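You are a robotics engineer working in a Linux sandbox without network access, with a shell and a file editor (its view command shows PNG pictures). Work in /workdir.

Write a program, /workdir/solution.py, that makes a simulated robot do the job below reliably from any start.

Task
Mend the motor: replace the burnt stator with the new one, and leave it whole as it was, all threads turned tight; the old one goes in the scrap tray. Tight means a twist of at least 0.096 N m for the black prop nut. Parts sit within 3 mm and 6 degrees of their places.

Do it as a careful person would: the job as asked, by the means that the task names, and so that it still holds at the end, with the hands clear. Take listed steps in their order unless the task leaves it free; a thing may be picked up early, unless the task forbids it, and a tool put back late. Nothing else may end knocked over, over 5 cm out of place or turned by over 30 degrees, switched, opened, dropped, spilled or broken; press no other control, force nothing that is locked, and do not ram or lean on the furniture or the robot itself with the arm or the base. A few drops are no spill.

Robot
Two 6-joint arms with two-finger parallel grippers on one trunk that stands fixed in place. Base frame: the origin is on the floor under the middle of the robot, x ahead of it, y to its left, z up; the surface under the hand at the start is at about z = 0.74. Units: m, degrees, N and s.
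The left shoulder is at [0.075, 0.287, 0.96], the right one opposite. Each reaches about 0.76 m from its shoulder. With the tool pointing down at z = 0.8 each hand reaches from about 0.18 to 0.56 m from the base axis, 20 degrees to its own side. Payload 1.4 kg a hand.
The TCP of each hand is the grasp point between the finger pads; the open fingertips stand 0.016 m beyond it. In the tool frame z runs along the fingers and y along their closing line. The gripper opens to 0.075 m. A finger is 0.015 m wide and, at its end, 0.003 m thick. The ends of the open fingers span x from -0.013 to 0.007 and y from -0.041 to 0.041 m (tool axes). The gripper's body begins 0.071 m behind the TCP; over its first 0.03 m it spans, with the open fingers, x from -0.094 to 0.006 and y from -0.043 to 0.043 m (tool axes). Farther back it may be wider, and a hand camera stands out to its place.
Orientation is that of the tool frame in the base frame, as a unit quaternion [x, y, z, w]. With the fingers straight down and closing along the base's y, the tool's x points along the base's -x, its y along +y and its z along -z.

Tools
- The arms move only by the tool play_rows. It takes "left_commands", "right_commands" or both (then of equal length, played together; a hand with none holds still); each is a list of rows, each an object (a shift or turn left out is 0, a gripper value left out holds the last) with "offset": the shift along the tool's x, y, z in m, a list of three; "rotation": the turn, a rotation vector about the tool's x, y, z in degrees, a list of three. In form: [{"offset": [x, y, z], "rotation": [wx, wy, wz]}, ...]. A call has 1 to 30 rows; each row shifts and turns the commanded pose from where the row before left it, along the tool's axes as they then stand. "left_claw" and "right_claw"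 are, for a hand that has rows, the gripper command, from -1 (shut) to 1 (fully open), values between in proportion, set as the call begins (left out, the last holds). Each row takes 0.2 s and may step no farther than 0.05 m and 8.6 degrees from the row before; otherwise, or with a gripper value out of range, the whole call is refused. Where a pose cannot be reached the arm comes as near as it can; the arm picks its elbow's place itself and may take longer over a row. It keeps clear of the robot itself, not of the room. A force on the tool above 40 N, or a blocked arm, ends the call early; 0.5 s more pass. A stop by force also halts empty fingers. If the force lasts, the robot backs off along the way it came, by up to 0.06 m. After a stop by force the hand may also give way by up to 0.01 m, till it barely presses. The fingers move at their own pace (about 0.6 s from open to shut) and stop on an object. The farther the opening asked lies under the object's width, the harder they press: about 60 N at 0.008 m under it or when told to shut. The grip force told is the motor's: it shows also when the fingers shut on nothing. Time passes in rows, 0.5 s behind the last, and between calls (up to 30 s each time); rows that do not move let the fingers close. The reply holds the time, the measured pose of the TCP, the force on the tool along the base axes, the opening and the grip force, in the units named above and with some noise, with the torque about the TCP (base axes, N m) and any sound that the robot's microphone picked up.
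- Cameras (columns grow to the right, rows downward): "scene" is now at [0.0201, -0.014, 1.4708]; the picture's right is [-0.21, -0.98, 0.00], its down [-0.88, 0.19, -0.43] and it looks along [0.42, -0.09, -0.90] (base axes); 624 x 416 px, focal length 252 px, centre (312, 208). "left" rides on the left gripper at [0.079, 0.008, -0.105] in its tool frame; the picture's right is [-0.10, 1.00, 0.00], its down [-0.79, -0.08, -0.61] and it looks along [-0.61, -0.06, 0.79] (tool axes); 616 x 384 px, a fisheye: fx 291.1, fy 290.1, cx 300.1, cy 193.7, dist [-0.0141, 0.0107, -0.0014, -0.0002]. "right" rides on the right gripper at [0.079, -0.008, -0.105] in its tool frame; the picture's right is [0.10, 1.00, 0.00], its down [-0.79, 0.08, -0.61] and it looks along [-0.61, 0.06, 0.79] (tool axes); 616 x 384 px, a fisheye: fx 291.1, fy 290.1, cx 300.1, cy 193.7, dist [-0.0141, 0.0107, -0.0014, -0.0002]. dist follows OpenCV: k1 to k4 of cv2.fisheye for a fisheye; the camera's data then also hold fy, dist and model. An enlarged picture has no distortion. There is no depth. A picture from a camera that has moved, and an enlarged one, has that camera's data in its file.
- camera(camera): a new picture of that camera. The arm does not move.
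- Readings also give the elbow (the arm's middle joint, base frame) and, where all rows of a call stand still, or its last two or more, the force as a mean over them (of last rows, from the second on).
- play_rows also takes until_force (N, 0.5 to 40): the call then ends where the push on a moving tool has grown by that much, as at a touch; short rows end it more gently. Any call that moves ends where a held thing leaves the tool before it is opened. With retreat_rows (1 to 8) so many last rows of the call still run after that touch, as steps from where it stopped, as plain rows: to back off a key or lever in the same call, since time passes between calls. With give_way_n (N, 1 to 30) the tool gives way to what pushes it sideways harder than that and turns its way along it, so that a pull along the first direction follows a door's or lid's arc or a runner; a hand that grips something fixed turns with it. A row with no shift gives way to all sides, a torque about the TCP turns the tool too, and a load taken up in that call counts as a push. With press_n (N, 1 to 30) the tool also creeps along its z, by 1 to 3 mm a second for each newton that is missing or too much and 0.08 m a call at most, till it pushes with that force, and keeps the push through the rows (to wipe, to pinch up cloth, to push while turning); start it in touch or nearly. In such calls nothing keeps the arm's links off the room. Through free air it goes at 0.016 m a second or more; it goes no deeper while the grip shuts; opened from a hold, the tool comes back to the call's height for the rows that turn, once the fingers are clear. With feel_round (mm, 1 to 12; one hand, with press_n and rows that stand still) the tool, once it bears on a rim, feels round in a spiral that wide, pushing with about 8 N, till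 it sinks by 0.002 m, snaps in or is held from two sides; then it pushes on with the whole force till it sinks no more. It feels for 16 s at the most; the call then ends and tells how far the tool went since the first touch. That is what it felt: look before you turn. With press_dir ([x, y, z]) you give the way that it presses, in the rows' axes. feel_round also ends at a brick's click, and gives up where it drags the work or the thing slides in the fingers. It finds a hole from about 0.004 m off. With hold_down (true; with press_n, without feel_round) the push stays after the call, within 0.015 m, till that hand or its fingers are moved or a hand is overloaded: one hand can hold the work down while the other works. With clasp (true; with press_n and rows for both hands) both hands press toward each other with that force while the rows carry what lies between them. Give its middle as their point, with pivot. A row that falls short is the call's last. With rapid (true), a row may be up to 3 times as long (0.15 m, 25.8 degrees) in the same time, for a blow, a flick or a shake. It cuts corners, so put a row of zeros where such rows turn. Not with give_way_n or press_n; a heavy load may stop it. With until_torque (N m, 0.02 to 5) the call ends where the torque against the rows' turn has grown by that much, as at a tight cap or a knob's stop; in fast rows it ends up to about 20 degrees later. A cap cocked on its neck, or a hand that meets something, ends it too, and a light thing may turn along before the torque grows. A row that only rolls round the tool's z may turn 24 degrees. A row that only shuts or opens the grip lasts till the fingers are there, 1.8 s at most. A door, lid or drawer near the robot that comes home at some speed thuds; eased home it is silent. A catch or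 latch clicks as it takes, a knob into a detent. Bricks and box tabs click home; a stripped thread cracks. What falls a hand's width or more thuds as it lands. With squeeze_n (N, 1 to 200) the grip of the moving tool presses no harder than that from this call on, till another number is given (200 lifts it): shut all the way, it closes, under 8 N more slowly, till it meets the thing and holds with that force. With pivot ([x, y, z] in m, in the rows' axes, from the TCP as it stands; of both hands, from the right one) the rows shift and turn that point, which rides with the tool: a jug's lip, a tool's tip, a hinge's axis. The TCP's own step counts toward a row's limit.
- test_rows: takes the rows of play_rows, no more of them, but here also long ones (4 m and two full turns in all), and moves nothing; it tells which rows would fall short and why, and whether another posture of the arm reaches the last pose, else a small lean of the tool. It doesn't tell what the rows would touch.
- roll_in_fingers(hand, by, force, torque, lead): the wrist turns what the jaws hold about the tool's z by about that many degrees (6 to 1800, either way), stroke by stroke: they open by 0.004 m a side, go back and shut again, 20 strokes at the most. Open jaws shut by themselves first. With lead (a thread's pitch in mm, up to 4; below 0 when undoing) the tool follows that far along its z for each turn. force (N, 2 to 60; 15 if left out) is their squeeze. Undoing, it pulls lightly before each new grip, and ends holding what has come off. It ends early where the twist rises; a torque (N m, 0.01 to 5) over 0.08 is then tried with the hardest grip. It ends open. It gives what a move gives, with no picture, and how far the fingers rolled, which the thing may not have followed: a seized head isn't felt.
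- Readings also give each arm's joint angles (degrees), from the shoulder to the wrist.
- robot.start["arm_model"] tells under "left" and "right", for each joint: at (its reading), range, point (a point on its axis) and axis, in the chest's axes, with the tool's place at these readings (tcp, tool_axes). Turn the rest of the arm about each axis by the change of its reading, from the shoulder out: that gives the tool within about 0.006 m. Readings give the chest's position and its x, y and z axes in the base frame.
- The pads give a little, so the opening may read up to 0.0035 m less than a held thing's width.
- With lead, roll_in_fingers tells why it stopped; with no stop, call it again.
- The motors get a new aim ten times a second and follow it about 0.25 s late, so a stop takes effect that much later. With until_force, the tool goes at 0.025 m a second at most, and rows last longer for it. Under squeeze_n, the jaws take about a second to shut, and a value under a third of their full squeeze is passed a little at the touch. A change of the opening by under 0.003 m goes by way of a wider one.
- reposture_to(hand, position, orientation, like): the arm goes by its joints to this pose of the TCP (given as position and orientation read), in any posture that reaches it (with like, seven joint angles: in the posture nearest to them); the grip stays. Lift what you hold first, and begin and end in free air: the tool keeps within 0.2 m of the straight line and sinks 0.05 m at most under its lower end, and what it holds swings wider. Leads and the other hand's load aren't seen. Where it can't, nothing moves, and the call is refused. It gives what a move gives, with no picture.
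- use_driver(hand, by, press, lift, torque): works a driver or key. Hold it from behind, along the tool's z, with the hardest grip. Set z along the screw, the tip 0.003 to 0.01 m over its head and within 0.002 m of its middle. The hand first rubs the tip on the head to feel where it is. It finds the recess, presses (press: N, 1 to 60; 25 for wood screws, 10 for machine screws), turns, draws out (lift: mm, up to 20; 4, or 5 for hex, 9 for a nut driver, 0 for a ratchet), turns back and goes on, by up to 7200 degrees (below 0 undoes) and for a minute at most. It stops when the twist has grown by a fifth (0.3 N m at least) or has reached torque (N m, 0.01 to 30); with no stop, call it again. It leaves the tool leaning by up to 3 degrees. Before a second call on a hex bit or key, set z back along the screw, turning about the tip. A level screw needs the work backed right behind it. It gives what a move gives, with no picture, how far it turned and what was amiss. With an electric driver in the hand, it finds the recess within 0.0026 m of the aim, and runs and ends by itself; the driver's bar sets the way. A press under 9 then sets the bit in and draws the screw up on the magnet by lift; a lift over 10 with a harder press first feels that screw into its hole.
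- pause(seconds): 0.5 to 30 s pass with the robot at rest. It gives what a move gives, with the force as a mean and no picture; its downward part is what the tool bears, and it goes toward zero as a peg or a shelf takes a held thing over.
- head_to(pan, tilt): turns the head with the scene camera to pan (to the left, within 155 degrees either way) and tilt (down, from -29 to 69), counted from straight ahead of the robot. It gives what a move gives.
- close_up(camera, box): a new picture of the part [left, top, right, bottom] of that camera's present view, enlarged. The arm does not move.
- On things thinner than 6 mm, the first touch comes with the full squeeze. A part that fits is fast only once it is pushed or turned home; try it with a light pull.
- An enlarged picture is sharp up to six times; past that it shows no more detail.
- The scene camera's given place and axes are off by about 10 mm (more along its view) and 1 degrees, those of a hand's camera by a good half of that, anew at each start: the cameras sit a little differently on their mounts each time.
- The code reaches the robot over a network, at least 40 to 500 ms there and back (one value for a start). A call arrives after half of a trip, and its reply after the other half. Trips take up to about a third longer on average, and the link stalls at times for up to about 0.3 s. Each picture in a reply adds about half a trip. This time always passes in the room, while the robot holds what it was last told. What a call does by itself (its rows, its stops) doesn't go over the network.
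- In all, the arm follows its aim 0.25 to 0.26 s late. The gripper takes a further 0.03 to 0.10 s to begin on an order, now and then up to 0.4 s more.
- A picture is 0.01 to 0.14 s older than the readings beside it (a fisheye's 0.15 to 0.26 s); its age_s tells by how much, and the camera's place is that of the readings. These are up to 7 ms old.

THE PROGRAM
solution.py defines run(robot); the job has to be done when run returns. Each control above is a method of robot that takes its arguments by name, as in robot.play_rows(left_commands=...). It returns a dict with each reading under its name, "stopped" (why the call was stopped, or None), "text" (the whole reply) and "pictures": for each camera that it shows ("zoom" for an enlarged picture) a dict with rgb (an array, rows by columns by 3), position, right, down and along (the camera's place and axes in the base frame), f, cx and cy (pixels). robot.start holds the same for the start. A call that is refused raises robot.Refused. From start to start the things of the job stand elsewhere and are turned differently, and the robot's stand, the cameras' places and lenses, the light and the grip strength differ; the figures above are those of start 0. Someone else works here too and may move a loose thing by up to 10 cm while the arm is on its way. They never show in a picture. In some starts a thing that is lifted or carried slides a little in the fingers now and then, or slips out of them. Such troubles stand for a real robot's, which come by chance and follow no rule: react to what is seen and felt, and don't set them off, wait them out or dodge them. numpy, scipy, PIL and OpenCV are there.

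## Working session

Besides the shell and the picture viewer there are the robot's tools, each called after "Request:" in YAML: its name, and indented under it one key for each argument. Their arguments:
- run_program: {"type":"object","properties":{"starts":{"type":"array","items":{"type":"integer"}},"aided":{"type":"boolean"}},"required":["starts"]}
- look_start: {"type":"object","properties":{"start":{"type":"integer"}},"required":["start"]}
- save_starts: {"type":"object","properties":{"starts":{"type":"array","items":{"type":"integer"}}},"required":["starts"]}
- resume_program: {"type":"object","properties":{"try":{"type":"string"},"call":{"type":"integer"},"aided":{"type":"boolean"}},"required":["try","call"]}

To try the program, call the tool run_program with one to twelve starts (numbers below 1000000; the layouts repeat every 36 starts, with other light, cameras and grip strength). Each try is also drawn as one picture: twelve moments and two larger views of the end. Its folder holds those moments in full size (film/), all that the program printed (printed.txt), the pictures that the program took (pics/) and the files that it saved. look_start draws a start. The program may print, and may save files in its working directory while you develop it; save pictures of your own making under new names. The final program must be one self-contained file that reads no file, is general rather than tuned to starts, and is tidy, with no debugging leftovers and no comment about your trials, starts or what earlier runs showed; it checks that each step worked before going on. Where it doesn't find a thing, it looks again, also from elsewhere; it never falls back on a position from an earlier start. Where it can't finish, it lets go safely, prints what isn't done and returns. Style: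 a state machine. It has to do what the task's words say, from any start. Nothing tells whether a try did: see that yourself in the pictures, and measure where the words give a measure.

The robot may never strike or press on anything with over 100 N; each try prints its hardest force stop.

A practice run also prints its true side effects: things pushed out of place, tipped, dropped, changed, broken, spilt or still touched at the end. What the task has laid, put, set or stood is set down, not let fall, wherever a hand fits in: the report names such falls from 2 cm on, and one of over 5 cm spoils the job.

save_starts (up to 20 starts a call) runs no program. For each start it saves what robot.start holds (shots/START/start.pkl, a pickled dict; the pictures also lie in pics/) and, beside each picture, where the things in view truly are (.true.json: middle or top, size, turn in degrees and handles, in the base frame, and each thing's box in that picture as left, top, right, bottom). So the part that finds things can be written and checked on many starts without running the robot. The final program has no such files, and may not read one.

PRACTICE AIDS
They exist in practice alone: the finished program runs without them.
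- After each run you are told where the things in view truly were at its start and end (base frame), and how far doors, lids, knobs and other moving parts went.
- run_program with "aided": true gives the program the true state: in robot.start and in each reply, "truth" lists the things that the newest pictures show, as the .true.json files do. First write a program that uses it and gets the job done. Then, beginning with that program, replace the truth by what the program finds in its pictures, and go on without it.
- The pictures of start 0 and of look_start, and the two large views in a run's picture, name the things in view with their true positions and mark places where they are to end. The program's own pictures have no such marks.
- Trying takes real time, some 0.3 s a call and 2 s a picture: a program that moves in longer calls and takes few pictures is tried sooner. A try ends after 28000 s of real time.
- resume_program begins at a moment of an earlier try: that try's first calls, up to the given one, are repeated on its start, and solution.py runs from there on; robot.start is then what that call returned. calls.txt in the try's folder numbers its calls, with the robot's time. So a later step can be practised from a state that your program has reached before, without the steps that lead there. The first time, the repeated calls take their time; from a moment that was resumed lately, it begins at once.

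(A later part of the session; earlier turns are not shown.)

```bash
cd /workdir/dev; cat src/e_bench.py
```

```text
# ---------------------------------------------------------------- the bench, and plans for moving things on it

# To move a thing: the arm puts the tool at hold in the thing's frame, and carries or rakes it to goal.
Move = namedtuple("Move", "cost arm thing hold goal")
Raking = namedtuple("Raking", Move._fields)
# A thing may be put on frame, turned by any of the spins and tipped by tip.
Place = namedtuple("Place", "cost frame spins tip", defaults=[0])
NO_MOVE = Move(np.inf, None, None, None, None)
LEANS = (-46, -40, -30, -20, -10, 0, 5, 10, 15, 20, 25, 30, 35, 40, 43, 46, 49, 52, 90)
TIPPING_LEANS = {90: (-46, 52), 180: (-40, 43)}
REGRIP_COST, DETOUR_COST, MOST_COST = 1.5, 6, 30
FAR_OFF, RAKE_LENGTH = 0.6, 0.065


def cheapest(moves):
    return min(moves, key=lambda move: move.cost, default=NO_MOVE)


def nearness(gaps, least, ample):
    """The cost of gaps: none where they are ample, 1 where they are least, and rising steeply under that."""
    return np.sum(np.maximum((ample - gaps) / (ample - least), 0) ** 2 + 10 * np.maximum(1 - gaps / least, 0) ** 2)


def gaps_to(boxes, points):
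    """How far each box, whose sides lie along the axes, is from the nearest of some points."""
    low, high = np.min(boxes, axis=1, keepdims=True), np.max(boxes, axis=1, keepdims=True)
    return np.linalg.norm(np.clip(points, low, high) - points, axis=2).min(axis=1, initial=1.0)


def covered(placings):
    """The table's cells under some things, each given with its frame."""
    cells = np.zeros(FIELD.shape[:2], np.uint8)
    for thing, frame in placings:
        cv2.fillConvexPoly(cells, cv2.convexHull(np.int32(cell_of(carried(frame, thing.points)).round())), 1)
    return cells


class Bench:
    """What is known of the table and the things on it."""

    def __init__(self):
        self.stand = Thing("motor stand", BASE, "blue", (130, 100, 16), period=180)
        self.stand.points = np.vstack([self.stand.points, lattice((0.04, 0.04, 0.046), True),
                                       np.linspace(0, SHAFT_TOP, 24)[:, None] * UP])
        self.tray = Thing("scrap tray", TRAY, "yellow", (96, 96, 24), period=90)
        self.tray.points = self.tray.points[np.abs(self.tray.points[:, :2]).max(axis=1) > 0.044]
        stator = dict(size=(35, 35, 15), period=30, seat=46, width=33.8, foot=0.5, gates=(116, 67.5))
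        self.burnt = Thing("burnt stator", BURNT_STATOR, "black", **stator)
        self.new = Thing("new stator", NEW_STATOR, "orange", **stator)
        self.bell = Thing("bell", BELL, "grey", (42, 42, 22), period=60, seat=54, width=40.7, foot=1.5, gates=(102,),
                          underside=BELL_UNDERSIDE)
        self.propeller = Thing("propeller", PROPELLER, "grey", (230, 25, 10), period=180, seat=76, width=20.7)
        self.collar = Thing("collar", COLLAR, "orange", (19, 19, 9), seat=86, width=17.5, foot=1.5)
        self.nut = Thing("prop nut", NUT, "black", (24, 24, 12), seat=95, width=22.7, foot=1, underside=NUT_UNDERSIDE)
        self.spinner = Thing("spinner", SPINNER, "red", (18, 18, 20), seat=108, width=16.8)
        outer = [self.bell, self.propeller, self.collar, self.nut, self.spinner]
        self.stack, self.mended = [self.burnt, *outer], [self.new, *outer]
        # Things that are easily told apart come first, so that they aren't taken for the others.
        self.things = [self.stand, self.tray, self.spinner, self.new, self.collar, self.propeller, self.bell,
                       self.burnt, self.nut]
        for part in self.stack:
            part.known = True
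        self.mat = np.zeros(FIELD.shape[:2], np.uint8)
        self.walls, self.wall_gaps, self.shunned = np.zeros((0, 3)), np.ones(FIELD.shape[:2]), []

    @property
    def known(self):
        return [thing for thing in self.things if thing.known]

    @property
    def scrapped(self):
        return self.burnt.known and self.burnt not in self.stack and self.in_tray(self.burnt.frame)

    @property
    def loose(self):
        """The small parts that lie about."""
        return [part for part in self.known
                if part.is_round and part not in self.stack and not (part is self.burnt and self.scrapped)]

    def neighbours(self, thing):
        return [part for part in self.loose if part is not thing
                and distance(part.frame, thing.frame) < (part.size[1] + thing.size[1]) / 2 + 0.015]

    def found(self, thing, frame):
        """Note where a thing stands now, turned no more than its looks demand; what it bears has gone along."""
        # Which way up a fallen part lies shows badly from afar, so that is left to the hand that reaches for it.
        frame = thing.ground(frame)
        if tip_of(thing.frame) and not thing.doubts and distance(frame, thing.frame) < 0.04:
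            frame = pose((frame - thing.ground(thing.frame))[:3, 3]) @ thing.frame
        back = heading(inverse(frame) @ thing.frame)
        frame = turned(frame, back - wrapped(back, thing.period) if thing.period else back)
        borne = self.stack if thing is self.stand else [self.burnt] if thing is self.tray and self.scrapped else []
        for part in borne:
            part.frame = frame @ inverse(thing.frame) @ part.frame
        thing.frame, thing.known = thing.rested(frame), True

    def seat(self, part):
        return raised(self.stand.frame, part.seat)

    def standoff(self, part):
        """How far a part on the shaft stands above its seat."""
        return part.frame[2, 3] - TABLE - part.seat

    def sits_well(self, part):
        """Whether a part on the shaft is turned as it was and, unless others lie on it, is down on its seat."""
        askew = wrapped(heading(inverse(self.seat(part)) @ part.frame), part.period) if part.period else 0
        most = THREAD_LENGTH + 0.002 if part is self.nut else 0.0016
        return abs(askew) < 4 and (part is not self.stack[-1] or self.standoff(part) < most)

    def seats(self, thing):
        """A part's seat as it was and, at a cost, the turns of it that look the same."""
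        return [Place(0, self.seat(thing), [0]),
                Place(0 if thing is self.new else 1, self.seat(thing), range(0, 360, thing.period or 30))]

    def tray_places(self):
        return [Place(20 * np.linalg.norm(spot), self.tray.frame @ pose(spot + TRAY_FLOOR * UP), range(0, 360, 15))
                for spot in box((-8, 0, 8), (-8, 0, 8), (0,))]

    def spots_on(self, ground):
        """Frames near which a small part may lie in the tray or on the stand's plate."""
        spots = [TRAY_FLOOR * UP] if ground is self.tray else box((-40, 40), (-25, 25), (16,))
        return [ground.frame @ pose(spot) for spot in spots]

    def on_shaft(self, frame):
        return distance(frame, self.stand.frame) < 0.01

    def in_tray(self, frame):
        return np.abs((inverse(self.tray.frame) @ frame)[:2, 3]).max() < 0.03

    def pieces_above(self, thing):
        """The pieces of the motor above one of its things, from the top down, in that thing's frame."""
        start = self.stack[-1].frame[2, 3] + self.stack[-1].size[2] - TABLE if self.stack else self.burnt.seat
        pieces = placed(self.stand.frame, bare_shaft(start))
        for part in itertools.takewhile(lambda part: part is not thing, reversed(self.stack)):
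            pieces += placed(part.frame, unmarked(part.pieces) if part is self.propeller or part.fallen else part.pieces)
        return placed(inverse(thing.frame), pieces)

    # ---- the table

    def chart(self, view):
        """Note where a view from the head shows the mat, and what stands up behind it."""
        for thing in self.known:
            view.hide(thing.frame, [thing.points])
        green = np.uint8(from_above(view, view.map("mat")) > 0.9)
        green = cv2.morphologyEx(green, cv2.MORPH_OPEN, disc(0.008))
        under = cv2.dilate(covered((thing, thing.frame) for thing in self.known if thing not in self.stack), disc(0.015))
        _, labels, sizes, _ = cv2.connectedComponentsWithStats(green | under)
        self.mat = green & (labels == 1 + sizes[1:, cv2.CC_STAT_AREA].argmax())
        pale = np.uint8(from_above(view, view.map("pale")) > 0.5) & (1 - green)
        pale = cv2.morphologyEx(pale, cv2.MORPH_OPEN, disc(0.02))
        away = unit(FIELD[..., :2] - view.camera[:2, 3])
        backed = np.all([sample(pale, cell_of(FIELD[..., :2] + depth * away)) for depth in (0, 0.015, 0.03)], axis=0)
        fronted = np.any([sample(self.mat, cell_of(FIELD[..., :2] - depth * away))
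                          for depth in np.arange(0.01, 0.3, 0.01)], axis=0)
        foot = backed & fronted & (cv2.dilate(self.mat, disc(0.012)) > 0)
        self.wall_gaps = cv2.distanceTransform(np.uint8(~foot), cv2.DIST_L2, 5) * CELL
        foot = FIELD[::3, ::3][foot[::3, ::3]]
        self.walls = np.vstack([foot + height * UP for height in np.arange(0.01, 0.3, 0.04)])
        dump("chart", (view.picture, self.mat, foot))  #DEV

    def places(self, thing, arms, tip, taken=()):
        """Places on the bare mat, within the arms' reach, at which to lay a thing that is tipped so far."""
        others = [(other, other.frame) for other in self.known if other is not thing] + list(taken)
        room = cv2.distanceTransform(self.mat & (1 - covered(others)), cv2.DIST_L2, 5) * CELL
        cost = 2 * np.linalg.norm(FIELD - self.stand.frame[:3, 3], axis=2) + ramp(FIELD[..., 0], 0.29, 0.2)
        cost += ramp(self.wall_gaps, 0.15, 0.05)
        for spot in self.shunned:
            cost += 5 * (np.linalg.norm((FIELD - spot[:3, 3])[..., :2], axis=2) < 0.05)
        for arm in arms:
            cost += (np.maximum(np.linalg.norm((FIELD - arm.shoulder[:3, 3])[..., :2], axis=2) - 0.42, 0) / 0.12) ** 2
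        found, spins = [], range(0, 360, 15 if thing.is_round else 180)
        for yaw in [0] if thing.is_round else range(0, 180, 10):
            margin = cv2.erode(room, np.uint8(footprint(thing, yaw)))
            ample = 0.035 if thing.is_round else 0.02
            costs = np.where(margin > 0.006, cost + 2 * ramp(margin, ample, 0) ** 2, np.inf)
            for _ in range(30 if tip else 8 if thing.is_round else 2):
                cell = np.unravel_index(costs.argmin(), costs.shape)
                found.append(Place(costs[cell], pose(FIELD[cell], rot("z", yaw)), spins, tip))
                costs[np.linalg.norm(FIELD - FIELD[cell], axis=2) < 0.03] = np.inf
        return [way for place in found for way in self.ways_on(thing, arms, place)] if tip > 45 else found

    def ways_on(self, thing, arms, place):
        """Each turn of a place for a tipped part, with the cost of the grip that will tip it further."""
        efforts = [self.efforts(arm, thing, place.frame) for arm in arms]
        for spin in place.spins:
            frame = thing.rested(turned(place.frame, spin) @ thing.lie(place.tip))
            grip = min(effort(frame @ hold) for effort in efforts for lean in TIPPING_LEANS[tip_of(frame)]
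                       for hold in thing.holds(tip_of(frame), lean))
            yield place._replace(cost=place.cost + min(grip, MOST_COST / 2), spins=[spin])

    def righting_places(self, thing, arm):
        """Places at which a fallen part lies a quarter turn nearer to upright."""
        tip = tip_of(thing.frame)
        # A part sinks the last few degrees by itself, but the bell stays on its edge only if it is set square.
        return self.places(thing, [arm], tip - (90 if thing is self.bell and tip == 180 else 82))

    # ---- plans

    def efforts(self, arm, thing, place):
        """A function that tells how hard it is for an arm to have a thing at a place, from the tool's pose."""
        points = np.vstack([self.walls, TRUNK + arm.shift,
                            *(carried(other.frame, other.points) for other in self.known if other is not thing)])
        away = np.linalg.norm(points[:, :2] - place[:2, 3], axis=1)
        points = points[(away < 0.2) & (away >= (0.025 if self.on_shaft(place) else 0))]
        lift = TABLE + SHAFT_TOP + 0.012 - place[2, 3] if self.on_shaft(place) else thing.height(place) + 0.018
        fingers = [room for one in FINGER_ROOM for room in both_fingers(one, thing.width + PLAY)]
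        sight_line = np.linspace(inverse(arm.mount)[:3, 3], PAD[:3, 3], 8)[1:-1, None]
        known = {}

        def crowding(tool):
            near, corners = carried(inverse(tool), points), carried(tool, np.vstack(BODY_ROOM))
            near = near[np.all(np.abs(near[:, :2]) < (0.125, 0.09), axis=1)]
            return (nearness(gaps_to(fingers, near), 0.003, 0.012) / 2
                    + nearness(gaps_to(BODY_ROOM, near), 0.012, 0.03)
                    + nearness(corners[:, 2].min() - TABLE, 0.006, 0.02)
                    + 0.5 * (gaps_to(sight_line, near).min() < 0.014)
                    + 0.7 * sum(distance(tool, other) < 0.03 and angle(tool, other) < 20 for other in arm.shunned))

        def effort(tool):
            key = (tool * 1000).round().astype(int).tobytes()
            if key not in known:
                strain = max(arm.strain(tool), arm.strain(raised(tool, lift))) if -42 < lean_of(tool) < 50 else np.inf
                known[key] = strain if strain == np.inf else strain + crowding(tool)
            return known[key]

        return effort

    def easiest(self, arm, thing, frame, places):
        """The easiest move by which an arm brings a thing from a frame to one of the places."""
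        if arm.held is thing:
            holds = [(0, arm.hold)]
        else:
            effort = self.efforts(arm, thing, frame)
            steepest = 25 if any(map(self.on_shaft, [frame] + [place.frame for place in places])) else 90
            holds = [hold for lean in LEANS if abs(lean) <= steepest for hold in thing.holds(tip_of(frame), lean)]
            holds = sorted((((lean_of(frame @ hold) / 30) ** 2 + effort(frame @ hold), hold) for hold in holds),
                           key=lambda entry: entry[0])
        best = NO_MOVE
        for place in sorted(places, key=lambda place: place.cost):
            if place.cost + holds[0][0] >= best.cost:
                break
            effort = self.efforts(arm, thing, place.frame)
            for (hold_cost, hold), spin in itertools.product(holds, place.spins):
                if place.cost + hold_cost + 0.05 >= best.cost:
                    break
                goal = turned(place.frame, spin)
                if place.tip:
                    goal = turned(goal @ thing.lie(place.tip), -np.degrees(np.arctan2(hold[1, 2], hold[0, 2])))
                cost = place.cost + hold_cost + effort(goal @ hold)
                if cost < best.cost:
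                    best = Move(cost, arm, thing, hold, goal)
        return best

    def plan_aside(self, arm, thing):
        """How to lay a part of the motor aside, leaving room for the propeller if that is still to come."""
        taken = []
        if self.propeller in self.stack and thing is not self.propeller:
            taken = [(self.propeller, self.plan_aside(arm, self.propeller).goal)]
        return self.easiest(arm, thing, thing.frame, self.places(thing, [arm], tip_of(thing.frame), taken))

    def plan(self, thing, places, takers, givers):
        """The first move that gets a thing to one of the places, at once or by way of a place on the mat."""
        moves = [self.easiest(arm, thing, thing.frame, places) for arm in takers if arm in givers]
        for taker, giver in itertools.product(takers, givers):
            if min(move.cost for move in moves) > REGRIP_COST + 0.5:
                first = self.easiest(taker, thing, thing.frame, self.places(thing, {taker, giver}, tip_of(thing.frame)))
                if first.arm:
                    second = self.easiest(giver, thing, first.goal, places)
                    moves.append(first._replace(cost=first.cost + REGRIP_COST + second.cost))
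        return cheapest(moves)

    def plan_detour(self, arm, thing):
        """How to make a thing easier to take: by clearing away what lies beside it, or by raking it nearer."""
        moves = [self.plan_aside(arm, part) for part in self.neighbours(thing)]
        if distance(arm.shoulder, thing.frame) > FAR_OFF:
            moves += self.rakings(arm, thing)
        move = cheapest(moves)
        return move._replace(cost=move.cost + DETOUR_COST)

    def rakings(self, arm, thing):
        """Ways to draw a thing nearer with the back of a finger. Rolled on its side, the hand reaches farthest."""
        others = np.vstack([carried(other.frame, other.points) for other in self.known if other is not thing])[:, :2]
        top, radius = thing.ground(thing.frame)[:3, 3] + thing.height(thing.frame) * UP, thing.size[1] / 2
        effort = self.efforts(arm, thing, thing.frame)
        yaws = arm.bearing(thing.frame) + np.arange(-30, 31, 10)
        for yaw, lean, roll in itertools.product(yaws, range(41, 58, 4), (90, -90)):
            outward = rot("z", yaw)[:, 0]
            tool = pose(top + (radius + 0.009) * outward, tool_axes(yaw, lean) @ rot("z", roll)) @ inverse(TIP)
            way = pose(-RAKE_LENGTH * outward)
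            path = np.linspace(top, carried(way, top), 7)[1:, None, :2]
            crowding = nearness(np.linalg.norm(others - path, axis=2).min() - radius, 0.008, 0.025)
            cost = max(effort(tool), effort(way @ tool)) + crowding
            yield Raking(cost, arm, thing, inverse(thing.frame) @ tool, way @ thing.frame)

    def plan_strokes(self, arm):
        """The tool's pose on the nut in the middle of a stroke of the wrist."""
        nut = self.nut
        effort = self.efforts(arm, nut, nut.frame)
        sweep = [turned(nut.frame, yaw) for yaw in np.linspace(-STROKE / 2, STROKE / 2, 4)]
        return cheapest(Move((lean / 20) ** 2 + max(effort(frame @ hold) for frame in sweep), arm, nut, hold, nut.frame)
                        for lean in range(-10, 30, 5) for hold in nut.holds(0, lean))
```

```bash
cd /workdir/dev; cat src/f_job.py | head -330
```

```text
# ---------------------------------------------------------------- the job

# The nut is run down with a light squeeze, under which the fingers slip once it is snug. It counts as
# tight from 0.096 N m, and is turned to well over that, as the joints' friction shows in the reading.
RUNNING_SQUEEZE = 30
SNUG_TORQUE, TIGHT_TORQUE, FULL_TORQUE = 0.11, 0.17, 0.26
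MOST_STROKES = round(1.6 * THREAD_LENGTH / THREAD_PITCH * 360 / STROKE)
FEELING_STEPS = 0.0014 * np.array([(0, 0), (0, 0), (1, 0), (-1, 0), (0, 1), (0, -1)])
MOST_TROUBLES = 20


class Job:
    """The state machine. Each state is a method that returns the next one, or None at the end."""

    def __init__(self, robot):
        self.robot, self.bench = robot, Bench()
        readings = dict(robot.start)
        self.arms = [Arm(robot, readings, side) for side in ("right", "left")]
        self.head = View(robot.start["pictures"]["scene"])
        self.move, self.troubles = NO_MOVE, 0
        self.tight = False

    def run(self):
        state = self.survey
        state = getattr(self, getattr(self, "dev_state", "survey"))  #DEV
        while state:
            log("STATE", state.__name__, self.move.thing and self.move.thing.name, "cpu %.0f" % time.process_time())  #DEV
            dev_keep(self, state)  #DEV
            try:
                state = state()
            except (Trouble, self.robot.Refused) as trouble:
                print(f"{state.__name__}: {trouble}")
                log("TROUBLE", trouble)  #DEV
                self.troubles += 1
                if self.troubles >= DEV_TROUBLES: return  #DEV
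                state = self.recover if self.troubles < MOST_TROUBLES else self.give_up

    @property
    def main(self):
        """The arm that works on the motor."""
        return min(self.arms, key=lambda arm: distance(arm.shoulder, self.bench.stand.frame))

    @property
    def carrier(self):
        return next((arm for arm in self.arms if arm.held), None)

    @property
    def missing(self):
        held = [arm.held for arm in self.arms]
        return [thing for thing in self.bench.things if not thing.known and thing not in held]

    # ---- looking

    def head_view(self):
        """An enlarged view of the table from the head, with the arms out of the way."""
        for arm in self.arms:
            arm.withdraw()
        corners = self.head.pixels(carried(inverse(self.head.camera), box((180, 800), (-400, 350), (1000 * TABLE,))))
        part = np.clip([corners.min(axis=0), corners.max(axis=0)], 0, self.head.size).astype(int).ravel().tolist()
        view = View(self.robot.close_up(camera="scene", box=part)["pictures"]["zoom"])
        for arm in self.arms:
            view.hide(arm.read, [np.vstack([PALM, *both_fingers(FINGER, OPENING)]), WRIST, *BODY_ROOM], 20)
        return view

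    def search(self, view, things):
        """Look in a view for things whose place isn't known: on the mat, then in the tray and on the stand."""
        bench, hands = self.bench, view.hidden
        for thing, ground in itertools.product(things, (None, bench.tray, bench.stand)):
            if thing.known or ground and not (ground.known and thing.is_round):
                continue
            view.hidden = hands.copy()
            for other in bench.known:
                if other is not ground and thing is not bench.stand:
                    view.hide(other.frame, other.bodies)
            guesses, reach = (bench.spots_on(ground), 0.03) if ground else (likely_places(view, thing), 0.012)
            frame = find(view, thing, guesses, reach, 0.4 if thing is bench.stand else 0.78)
            if frame is not None:
                bench.found(thing, frame)

    def lookout(self, arm, swing=0, lean=None):
        """A tool pose high over the table from which the hand's camera faces the stand, or turns from it."""
        stand = self.bench.stand.frame
        yaw, short = arm.bearing(stand), max(distance(stand, arm.shoulder) - 0.34, 0.11)
        lean = np.degrees(np.arctan2(short + 0.08, 0.27)) - 37 if lean is None else lean
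        return pose(stand[:3, 3] + rot("z", yaw) @ (-short, 0, 0.2), tool_axes(yaw + swing, lean))

    def bring_out(self, arm):
        """Make room for an arm, and at its first use learn where its fingers truly are."""
        for other in self.arms:
            if other is not arm:
                other.withdraw()
        if arm.calibrated:
            return
        for swing in np.roll((0, 30, -30), self.troubles):
            arm.travel(self.lookout(arm, swing), opening=OPENING)
            arm.green = arm.look(self.bench.stand.frame[:3, 3], 0.2).green
            if arm.find_fingers():
                self.sight(arm, 0.07)
                arm.calibrated = True
                return
        raise Trouble(f"the {arm.side} fingers don't show clearly in their camera")

    def sight(self, arm, reach=0.02):
        """Learn where the tool truly is from how the stand shows in its camera."""
        stand = self.bench.stand
        view = arm.look(carried(stand.frame, 0.05 * UP), 0.085)
        frame, share = locate_stand(view, self.bench.pieces_above(stand), stand.frame, reach)
        log("sight q%.2f" % share, "moved", ((stand.frame @ inverse(frame) @ arm.tool - arm.tool)[:3, 3] * 1000).round(1), "turn %.1f" % angle(frame, stand.frame), "twist %.1f" % angle(pose(axes=arm.twist), np.eye(4))); show(view, "sight"); dev_case(view, "sight", [stand.frame], reach, [(t.name, t.frame) for t in self.bench.stack], frame)  #DEV
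        if share < (0.72 if stand.doubts < 2 else 0.58) or angle(frame, stand.frame) > (7 if arm.calibrated else 15):
            stand.known, stand.doubts = False, stand.doubts + 1
            raise Trouble("the motor stand doesn't show where it was")
        if share >= 0.72:
            stand.doubts = 0
        arm.learn(stand.frame @ inverse(frame) @ arm.tool)
        view.camera = arm.camera
        return view

    def see(self, arm, thing, felt=False):
        """Bring a thing's frame up to date with the hand's camera; felt tells that its height has been felt."""
        bench = self.bench
        if thing in bench.stack:
            view = self.sight(arm)
            view.hide(thing.frame, [piece.body for piece in bench.pieces_above(thing)], 2)
            frame = recognise_threaded(view, thing, bench.seat(thing))
        else:
            view = arm.look(thing.middle(thing.frame), min(thing.size[0] * 0.7, 0.06) + 0.022)
            if thing is not bench.tray and bench.in_tray(thing.frame):
                view.peep(bench.tray.frame, TRAY_MOUTH)
            frame = recognise_felt(view, thing) if felt else recognise_lie(view, thing, thing.ground(thing.frame), 0.0225)
            thing.known = frame is not None
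        if frame is None:
            thing.doubts += 1
            raise Trouble(f"the {thing.name} doesn't show where it was")
        surprise = tilt(inverse(thing.frame) @ thing.rested(frame))
        thing.frame, thing.doubts = thing.rested(frame), 0
        thing.fallen = tip_of(frame) > 0 or thing.fallen and thing in bench.stack and not bench.sits_well(thing)
        if thing in bench.stack:
            thing.frame[:2, 3] = bench.stand.frame[:2, 3]
        if surprise > 20:
            raise Trouble(f"the {thing.name} doesn't lie the way it seemed to")

    def check_grip(self, arm, just_taken=False):
        """Learn how the held thing sits in the fingers, where it may have slid; True if it shows there."""
        thing = arm.held
        view = arm.look(thing.middle(arm.load), 0.04, with_load=True)
        frame, share = recognise(view, thing, [arm.load], 0.005 if just_taken else 0.002, STANDING, 0.55)
        if frame is None or distance(frame, arm.load) > (0.0025 if just_taken else 0.0008):
            log("SLID")  #DEV
            guesses = [turned(arm.tool @ PAD, tip, "y") @ inverse(arm.hold @ PAD) for tip in (0, 12, -12, 24, -24)]
            slid, slid_share = recognise(view, thing, guesses, 0.008, SLID)
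            frame = slid if slid_share > share + 0.03 else frame
        if frame is not None:
            arm.hold = inverse(frame) @ arm.tool
        log("hold", ((arm.hold @ PAD)[:3, 3] * 1000).round(1), Rotation.from_matrix(arm.hold[:3, :3] @ DOWN).as_euler("ZYX", True).round(1))  #DEV
        return frame is not None

    def check_stack(self, arm):
        """Make sure that the parts on the shaft sit well, and that work above the propeller hasn't turned it."""
        bench = self.bench
        if bench.propeller in bench.stack[:-1]:
            self.see(arm, bench.propeller)
            log("standoff prop yaw %.1f" % heading(inverse(bench.stand.frame) @ bench.propeller.frame))  #DEV
        for part in bench.stack:
            if not bench.sits_well(part):
                raise Trouble(f"the {part.name} doesn't sit as it should")

    def check_bare(self, arm, goal):
        """Make sure that nothing lies where the held thing is to go."""
        view = arm.look(goal[:3, 3], arm.held.size[0] / 2 + 0.02)
        pixels = view.pixels(carried(inverse(view.camera) @ arm.held.ground(goal), arm.held.points * (1, 1, 0)))
        pixels = pixels[view.shows(pixels) & (sample(view.hidden, pixels) == 0)]
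        log("bare", len(pixels), (sample(view.map("mat"), pixels) < 0.5).sum())  #DEV
        if (sample(view.map("mat"), pixels) < 0.5).sum() > 0.15 * len(pixels):
            raise Trouble(f"the place meant for the {arm.held.name} isn't bare")

    # ---- steps that several states share

    def begin(self, move, thing):
        if move.cost > MOST_COST:
            raise Trouble(f"no way was found to move the {thing.name}")
        self.move = move
        log("MOVE", thing.name, move.arm.side, "cost %.2f" % move.cost, "lean %.0f" % lean_of(thing.frame @ move.hold) + (" tip %.0f>%.0f" % (tilt(thing.frame), tilt(move.goal)) if tilt(thing.frame) + tilt(move.goal) > 1 else ""), "yaws", [round(heading(turned(f @ move.hold, 180))) for f in (thing.frame, move.goal) if f is not None], "goal", move.goal[:3, 3], round(heading(move.goal)))  #DEV
        self.bring_out(move.arm)

    def reach_for(self):
        """Bring the open fingers round the thing of the present move, looking again on the way down."""
        _, arm, thing, hold, _ = self.move
        height, on_motor = thing.height(thing.frame), thing in self.bench.stack

        def clearance():
            return arm.tips - thing.ground(thing.frame)[2, 3]

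        arm.travel(raised(thing.frame @ hold, height + (0.02 if on_motor else 0.035)), opening=thing.width + PLAY)
        self.see(arm, thing)
        arm.settle(raised(thing.frame @ hold, height + 0.003), 0.003, 0.004)
        if on_motor:
            arm.settle(raised(thing.frame @ hold, 0.001), 0.003, 0.004)
            self.see(arm, thing)
            arm.settle(thing.frame @ hold)
            return
        if not arm.probe(-clearance() - 0.012, 3, 0.002, clearance() - 0.005):
            raise Trouble(f"the table wasn't felt beside the {thing.name}")
        log("floor %.1f" % (1000 * clearance()))  #DEV
        if clearance() > max(0.007, 0.6 * height):
            raise Trouble(f"the fingers met something on their way down beside the {thing.name}")
        thing.frame = felt = raised(thing.frame, clearance())
        arm.rise(0.003, rest=2)
        for _ in range(3):
            self.see(arm, thing, felt=True)
            grip = raised(thing.frame @ hold, (felt - thing.frame)[2, 3])
            off = distance(grip, arm.tool)
            arm.settle(raised(grip, 0.0025), 0.0015, 0.003)
            if off < 0.004:
                break
        arm.settle(grip)

    def strokes(self, way, squeeze):
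        """Turn the nut off the thread if way is 1, onto it if way is -1; yields after each stroke, still gripping."""
        _, arm, nut, hold, _ = self.move
        lead = way * THREAD_PITCH * STROKE / 360
        press = 0.001 * min(way, 0)

        def grip(side):
            return turned(nut.frame, side * way * STROKE / 2) @ hold

        def swing_to(aim):
            arm.drive([aim], rest=2, wait=2 * arm.shut, opening=nut.width + PLAY, rapid=True)

        self.reach_for()
        for count in range(MOST_STROKES):
            if count % 6 == 0 or distance(arm.aim, arm.read) > 0.005:
                course = []
                for side in (1, 0, -1):
                    swing_to(arm.as_read(grip(side)))
                    self.see(arm, nut)
                    course.insert(0, arm.as_read(grip(side)))
            else:
                swing_to(start)
            arm.settle(grip(-1), 0.0015, 0.002)
            start = raised(arm.aim, lead)
            arm.shut_on(nut, squeeze)
            climb = arm.read[2, 3] - course[0][2, 3] + press
            arm.drive([raised(arm.aim, press), raised(course[1], climb + lead / 2), raised(course[2], climb + lead)], rest=2)
            nut.frame = raised(nut.frame, lead)
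            yield

    def twist_home(self, arm, nut):
        """Turn the snug nut on in small steps with the hardest grip; returns the twist at which it stood."""
        arm.let_go()
        arm.drive([swung(arm.aim, rot("z", 45))])
        arm.shut_on(nut)
        twists = []
        while len(twists) < 15 and max(twists, default=0) < FULL_TORQUE:
            arm.drive([swung(arm.aim, rot("z", -3))], rest=2)
            twists.append(arm.torque)
        arm.let_go()
        log("twists", twists)  #DEV
        return max(twists[-2:])

    def lift_off(self, arm, thing, pull, free):
        """Pull lightly at the gripped top part of the motor, and lift it off if it comes; True if it did."""
        hold = inverse(thing.frame) @ arm.tool
        if arm.probe(0.003, pull, 0.0012, 0.002, free=free):
            return False
        self.bench.stack.pop()
        thing.frame = arm.tool @ inverse(hold)
        arm.take(thing)
        self.leave_shaft(arm)
        self.check_grip(arm, just_taken=True)
        return True

    def leave_shaft(self, arm):
        arm.rise(max(TABLE + SHAFT_TOP + 0.012 - arm.load[2, 3], 0), step=0.006, opening=0, squeeze_n=FULL_SQUEEZE)

    # ---- states

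    def survey(self):
        """Look from the head whether the things are still in their places, and find those that aren't."""
        bench = self.bench
        view = self.head_view()
        for thing in bench.known:
            limit = 0.12 if thing in (bench.stand, bench.tray) else 0.7
            borne = thing in bench.stack or thing is bench.burnt and bench.scrapped
            thing.known = borne or coloured(view, thing, thing.frame, "mat", 0.5) < limit
        log("mat shares", {t.name[:5]: round(float(coloured(view, t, t.frame, "mat", 0.5)), 2) for t in bench.things if t not in bench.stack})  #DEV
        self.search(view, [thing for thing in self.missing if thing.doubts % 3 < 2])
        # Parts that lie close together are placed by one picture, so that the gap between them is right.
        for part in filter(bench.neighbours, bench.loose):
            frame = find(view, part, [pose((*part.frame[:2, 3], TABLE))], 0.02, 0.78)
            if frame is not None:
                bench.found(part, frame)
        if not bench.stand.known:
            self.robot.head_to(pan=(20, -35, -10)[self.troubles % 3], tilt=62)
            self.head = View(self.robot.camera(camera="scene")["pictures"]["scene"])
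            raise Trouble("the motor stand wasn't found")
        bench.chart(view)
        return self.look_around if self.missing else self.choose

    def look_around(self):
        """Look with the hands' cameras for what is still missing."""
        for arm in [self.carrier] if self.carrier else sorted(self.arms, key=lambda arm: arm is not self.main):
            self.bring_out(arm)
            for swing, lean in ((0, -15), (50, 5), (0, 15), (-50, 5)):
                arm.travel(self.lookout(arm, swing, lean), opening=0)
                self.search(arm.look(carried(arm.camera, UP), 1), self.missing)
                if not self.missing:
                    return self.set_aside if arm.held else self.choose
        if self.carrier:
            return self.set_aside
        for thing in self.missing:
            thing.doubts += 1
        raise Trouble(f"the {self.missing[0].name} wasn't found")

    def choose(self):
        """Plan the next move from how the things now stand."""
        bench, main = self.bench, self.main
        self.bring_out(main)
        top = bench.stack[-1] if bench.stack else None
        stripping = bench.burnt in bench.stack or not all(map(bench.sits_well, bench.stack))
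        if top is bench.nut and (stripping or not self.tight):
            self.tight = False
            self.begin(bench.plan_strokes(main), top)
            return self.loosen if stripping else self.tighten
        if stripping and top is not bench.burnt:
            thing, move = top, bench.plan_aside(main, top)
        elif not bench.scrapped:
            thing = bench.burnt
            move = bench.plan(thing, bench.tray_places(), [main] if stripping else self.arms, self.arms)
```

```bash
cd /workdir/dev; cat src/f_job.py | tail -n +331
```

```text
        elif bench.stack != bench.mended:
            thing = bench.mended[len(bench.stack)]
            move = bench.plan(thing, bench.seats(thing), self.arms, [main])
        else:
            return self.check
        if tip_of(thing.frame):
            move = bench.plan(thing, bench.righting_places(thing, main), self.arms, self.arms)
        if move.cost > DETOUR_COST and thing not in bench.stack:
            move = cheapest([move, *(bench.plan_detour(arm, thing) for arm in self.arms)])
        ready = move.arm and move.arm.calibrated
        self.begin(move, thing)
        if not ready:
            return self.choose
        return self.rake if isinstance(move, Raking) else self.pick_up

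    def rake(self):
        """Lay the fingers over a thing that is too far off for a good grip, and rake it nearer."""
        _, arm, thing, hold, goal = self.move
        start = thing.frame
        arm.travel(raised(start @ hold, 0.035), opening=0.001)
        for height in (0.015, 0.005):
            self.see(arm, thing)
            arm.settle(pose((thing.frame - start)[:3, 3] + height * UP) @ start @ hold, 0.002, 0.003)
        if not arm.probe(-0.02, 2):
            raise Trouble(f"the {thing.name} wasn't felt under the fingertips")
        hold = inverse(thing.frame) @ arm.tool
        arm.drive([pose(share * (goal - start)[:3, 3] - 0.005 * UP) @ arm.aim for share in (0.15, 1)], step=0.003)
        arm.drive([arm.read])
        thing.frame = thing.rested(arm.tool @ inverse(hold))
        arm.rise(0.03, step=0.006)
        self.see(arm, thing)
        return self.survey

    def pick_up(self):
        """Take a thing off the shaft or off the table."""
        _, arm, thing, _, goal = self.move
        self.reach_for()
        free = arm.push
        arm.shut_on(thing)
        if thing not in self.bench.stack:
            arm.take(thing)
            arm.rise(0.025, step=0.01)
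            self.check_grip(arm, just_taken=True)
        elif not self.lift_off(arm, thing, 9 if thing is self.bench.spinner else 6.5, free):
            raise Trouble(f"the {thing.name} doesn't come off")
        return self.put_on if self.bench.on_shaft(goal) else self.lay_down

    def set_aside(self):
        """Choose a place on the mat for the held thing."""
        arm = self.carrier
        self.begin(self.bench.plan_aside(arm, arm.held), arm.held)
        return self.lay_down

    def lay_down(self):
        """Set the held thing down on the mat or in the tray."""
        _, arm, thing, _, goal = self.move
        tray = self.bench.tray
        arm.travel(raised(goal, 0.07) @ arm.hold)
        if tray.known and self.bench.in_tray(goal):
            within = inverse(tray.frame) @ goal
            self.see(arm, tray)
            goal = tray.frame @ within
        else:
            self.check_bare(arm, goal)
        sure = self.check_grip(arm)
        arm.drive([arm.as_read(raised(goal, 0.03) @ arm.hold)], step=0.015)
        if not arm.probe(-0.05, 3, 0.002, 0.023 if sure else 0):
            raise Trouble(f"nothing was felt under the {thing.name}")
        log("floor %.1f" % (1000 * (arm.load - goal)[2, 3]))  #DEV
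        arm.let_go()
        arm.rise(thing.height(thing.frame) + 0.015, step=0.01)
        self.see(arm, thing)
        return self.survey

    def put_on(self):
        """Thread the held part onto the shaft and seat it."""
        _, arm, part, _, seat = self.move
        bench = self.bench
        arm.travel(raised(seat, SHAFT_TOP + 0.014 - part.seat) @ arm.hold)
        for gate in part.gates:
            for step in FEELING_STEPS:
                entry = pose(levelled(arm.tool)[:3, :2] @ step) @ raised(seat, gate - part.seat)
                self.sight(arm)
                arm.settle(raised(entry, 0.008) @ arm.hold, 0.002, 0.003)
                if not self.check_grip(arm):
                    raise Trouble(f"the {part.name} doesn't sit in the fingers as it was taken")
                self.sight(arm)
                arm.settle(raised(entry, 0.003) @ arm.hold, 0.0006, 0.002)
                dev_truth()  #DEV
                if not arm.probe((entry - arm.load)[2, 3] - 0.0035, 3, 0.0012, over=entry @ arm.hold):
                    break
                log("MISS")  #DEV
                arm.rise(0.011, step=0.005)
            else:
                raise Trouble(f"the {part.name} doesn't go onto the shaft")
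        rest = raised(seat, THREAD_LENGTH if part is bench.nut else 0)
        way = (arm.load - rest)[2, 3]
        arm.snapped = False
        arm.probe(-way - 0.006, 12 if part is bench.spinner else 4, lead=way - 0.002)
        log("seat %.1f" % (1000 * (arm.load - rest)[2, 3]))  #DEV
        short = (arm.load - rest)[2, 3]
        if short > 0.004:
            raise Trouble(f"the {part.name} stopped {short * 1000:.1f} mm above its seat")
        if part is bench.nut and short < -0.0045:
            part.fallen = True
            raise Trouble("the nut slid past the start of its thread, and may be upside down")
        if part is bench.spinner and not arm.snapped:
            raise Trouble("the spinner wasn't heard to snap on")
        arm.let_go()
        part.frame = rest
        bench.stack.append(part)
        arm.rise(part.size[2] + 0.015, step=0.01)
        self.see(arm, part)
        log("standoff %.1f" % (1000 * bench.standoff(part)), "yaw %.1f" % heading(inverse(bench.seat(part)) @ part.frame))  #DEV
        self.check_stack(arm)
        return self.survey

    def loosen(self):
        """Turn the nut off its thread, and keep hold of it once a light pull lifts it."""
        _, arm, nut, _, _ = self.move
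        free = arm.push
        for _ in self.strokes(1, FULL_SQUEEZE):
            if self.bench.standoff(nut) > THREAD_LENGTH - 0.0001 and self.lift_off(arm, nut, 5, free):
                return self.set_aside
        raise Trouble("the nut doesn't come off its thread")

    def tighten(self):
        """Run the nut down till it is snug, twist it home, and see that it stands on its seat."""
        _, arm, nut, _, _ = self.move
        for _ in self.strokes(-1, RUNNING_SQUEEZE):
            if arm.torque > SNUG_TORQUE and self.twist_home(arm, nut) > TIGHT_TORQUE:
                self.see(arm, nut)
                if self.bench.standoff(nut) > 0.001:
                    raise Trouble(f"the nut binds {self.bench.standoff(nut) * 1000:.1f} mm above its seat")
                self.tight = True
                arm.rise(nut.size[2] + 0.015, step=0.01)
                self.check_stack(arm)
                return self.survey
        raise Trouble("the nut doesn't get tight")

    def check(self):
        """Look the finished work over: the whole motor from the hand, the scrap tray from the head."""
        bench, arm = self.bench, self.main
        arm.travel(self.lookout(arm), opening=OPENING)
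        self.see(arm, bench.spinner)
        self.check_stack(arm)
        frame, _ = recognise(self.head_view(), bench.burnt, bench.burnt.turns(bench.burnt.frame), 0.02, FREE, 0.5)
        if frame is None:
            bench.burnt.known = False
            raise Trouble("the burnt stator doesn't show in the scrap tray")
        print("The motor is mended, and the burnt stator lies in the scrap tray.")

    def recover(self):
        """After a trouble, get the hand free of the work and look again."""
        bench, arm, thing = self.bench, self.carrier, self.move.thing
        if self.move.arm:
            self.move.arm.shunned.append(self.move.arm.tool)
        if arm:
            if bench.on_shaft(arm.load):
                self.leave_shaft(arm)
            else:
                bench.shunned.append(self.move.goal)
            return self.look_around if self.missing else self.set_aside
        for arm in self.arms:
            if arm.shut:
                arm.let_go()
        lost_near = thing in self.missing and thing.fallen and distance(thing.frame, bench.stand.frame) < 0.1
        return self.look_at_shaft if lost_near and bench.stand.known and thing.doubts % 3 == 0 else self.survey

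    def look_at_shaft(self):
        """See whether a part that was lost near the shaft has come to rest on it."""
        bench, (_, arm, part, _, _) = self.bench, self.move
        part.frame = raised(bench.seat(part), THREAD_LENGTH if part is bench.nut else 0)
        arm.travel(self.lookout(arm), opening=OPENING)
        bench.stack.append(part)
        try:
            self.see(arm, part)
        except Trouble:
            bench.stack.pop()
            raise
        part.known = True
        return self.survey

    def give_up(self):
        """Set down what is held, draw the hands back, and tell what isn't done."""
        bench, arm = self.bench, self.carrier
        if arm:
            with contextlib.suppress(Trouble, self.robot.Refused):
                if bench.on_shaft(arm.load):
                    self.leave_shaft(arm)
                self.set_aside()
                arm.travel(raised(self.move.goal, 0.03) @ arm.hold)
            with contextlib.suppress(Trouble, self.robot.Refused):
                arm.probe(TABLE - 0.02 - arm.tips, 3, 0.002)
        for arm in self.arms:
            with contextlib.suppress(Trouble, self.robot.Refused):
                if arm.shut:
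                    arm.let_go()
                arm.withdraw()
        for part in bench.mended:
            if part not in bench.stack:
                print(f"Not done: the {part.name} is not on the motor.")
        if bench.nut in bench.stack and bench.burnt not in bench.stack and not self.tight:
            print("Not done: the prop nut is not tight.")
        if not bench.scrapped:
            print("Not done: the burnt stator is not in the scrap tray.")
        print("The job was given up before its last check was passed.")


def run(robot):
    robot = Spy(robot)  #DEV
    if robot.start["t"] > 0: return dev_resume(robot)  #DEV
    Job(robot).run()
```

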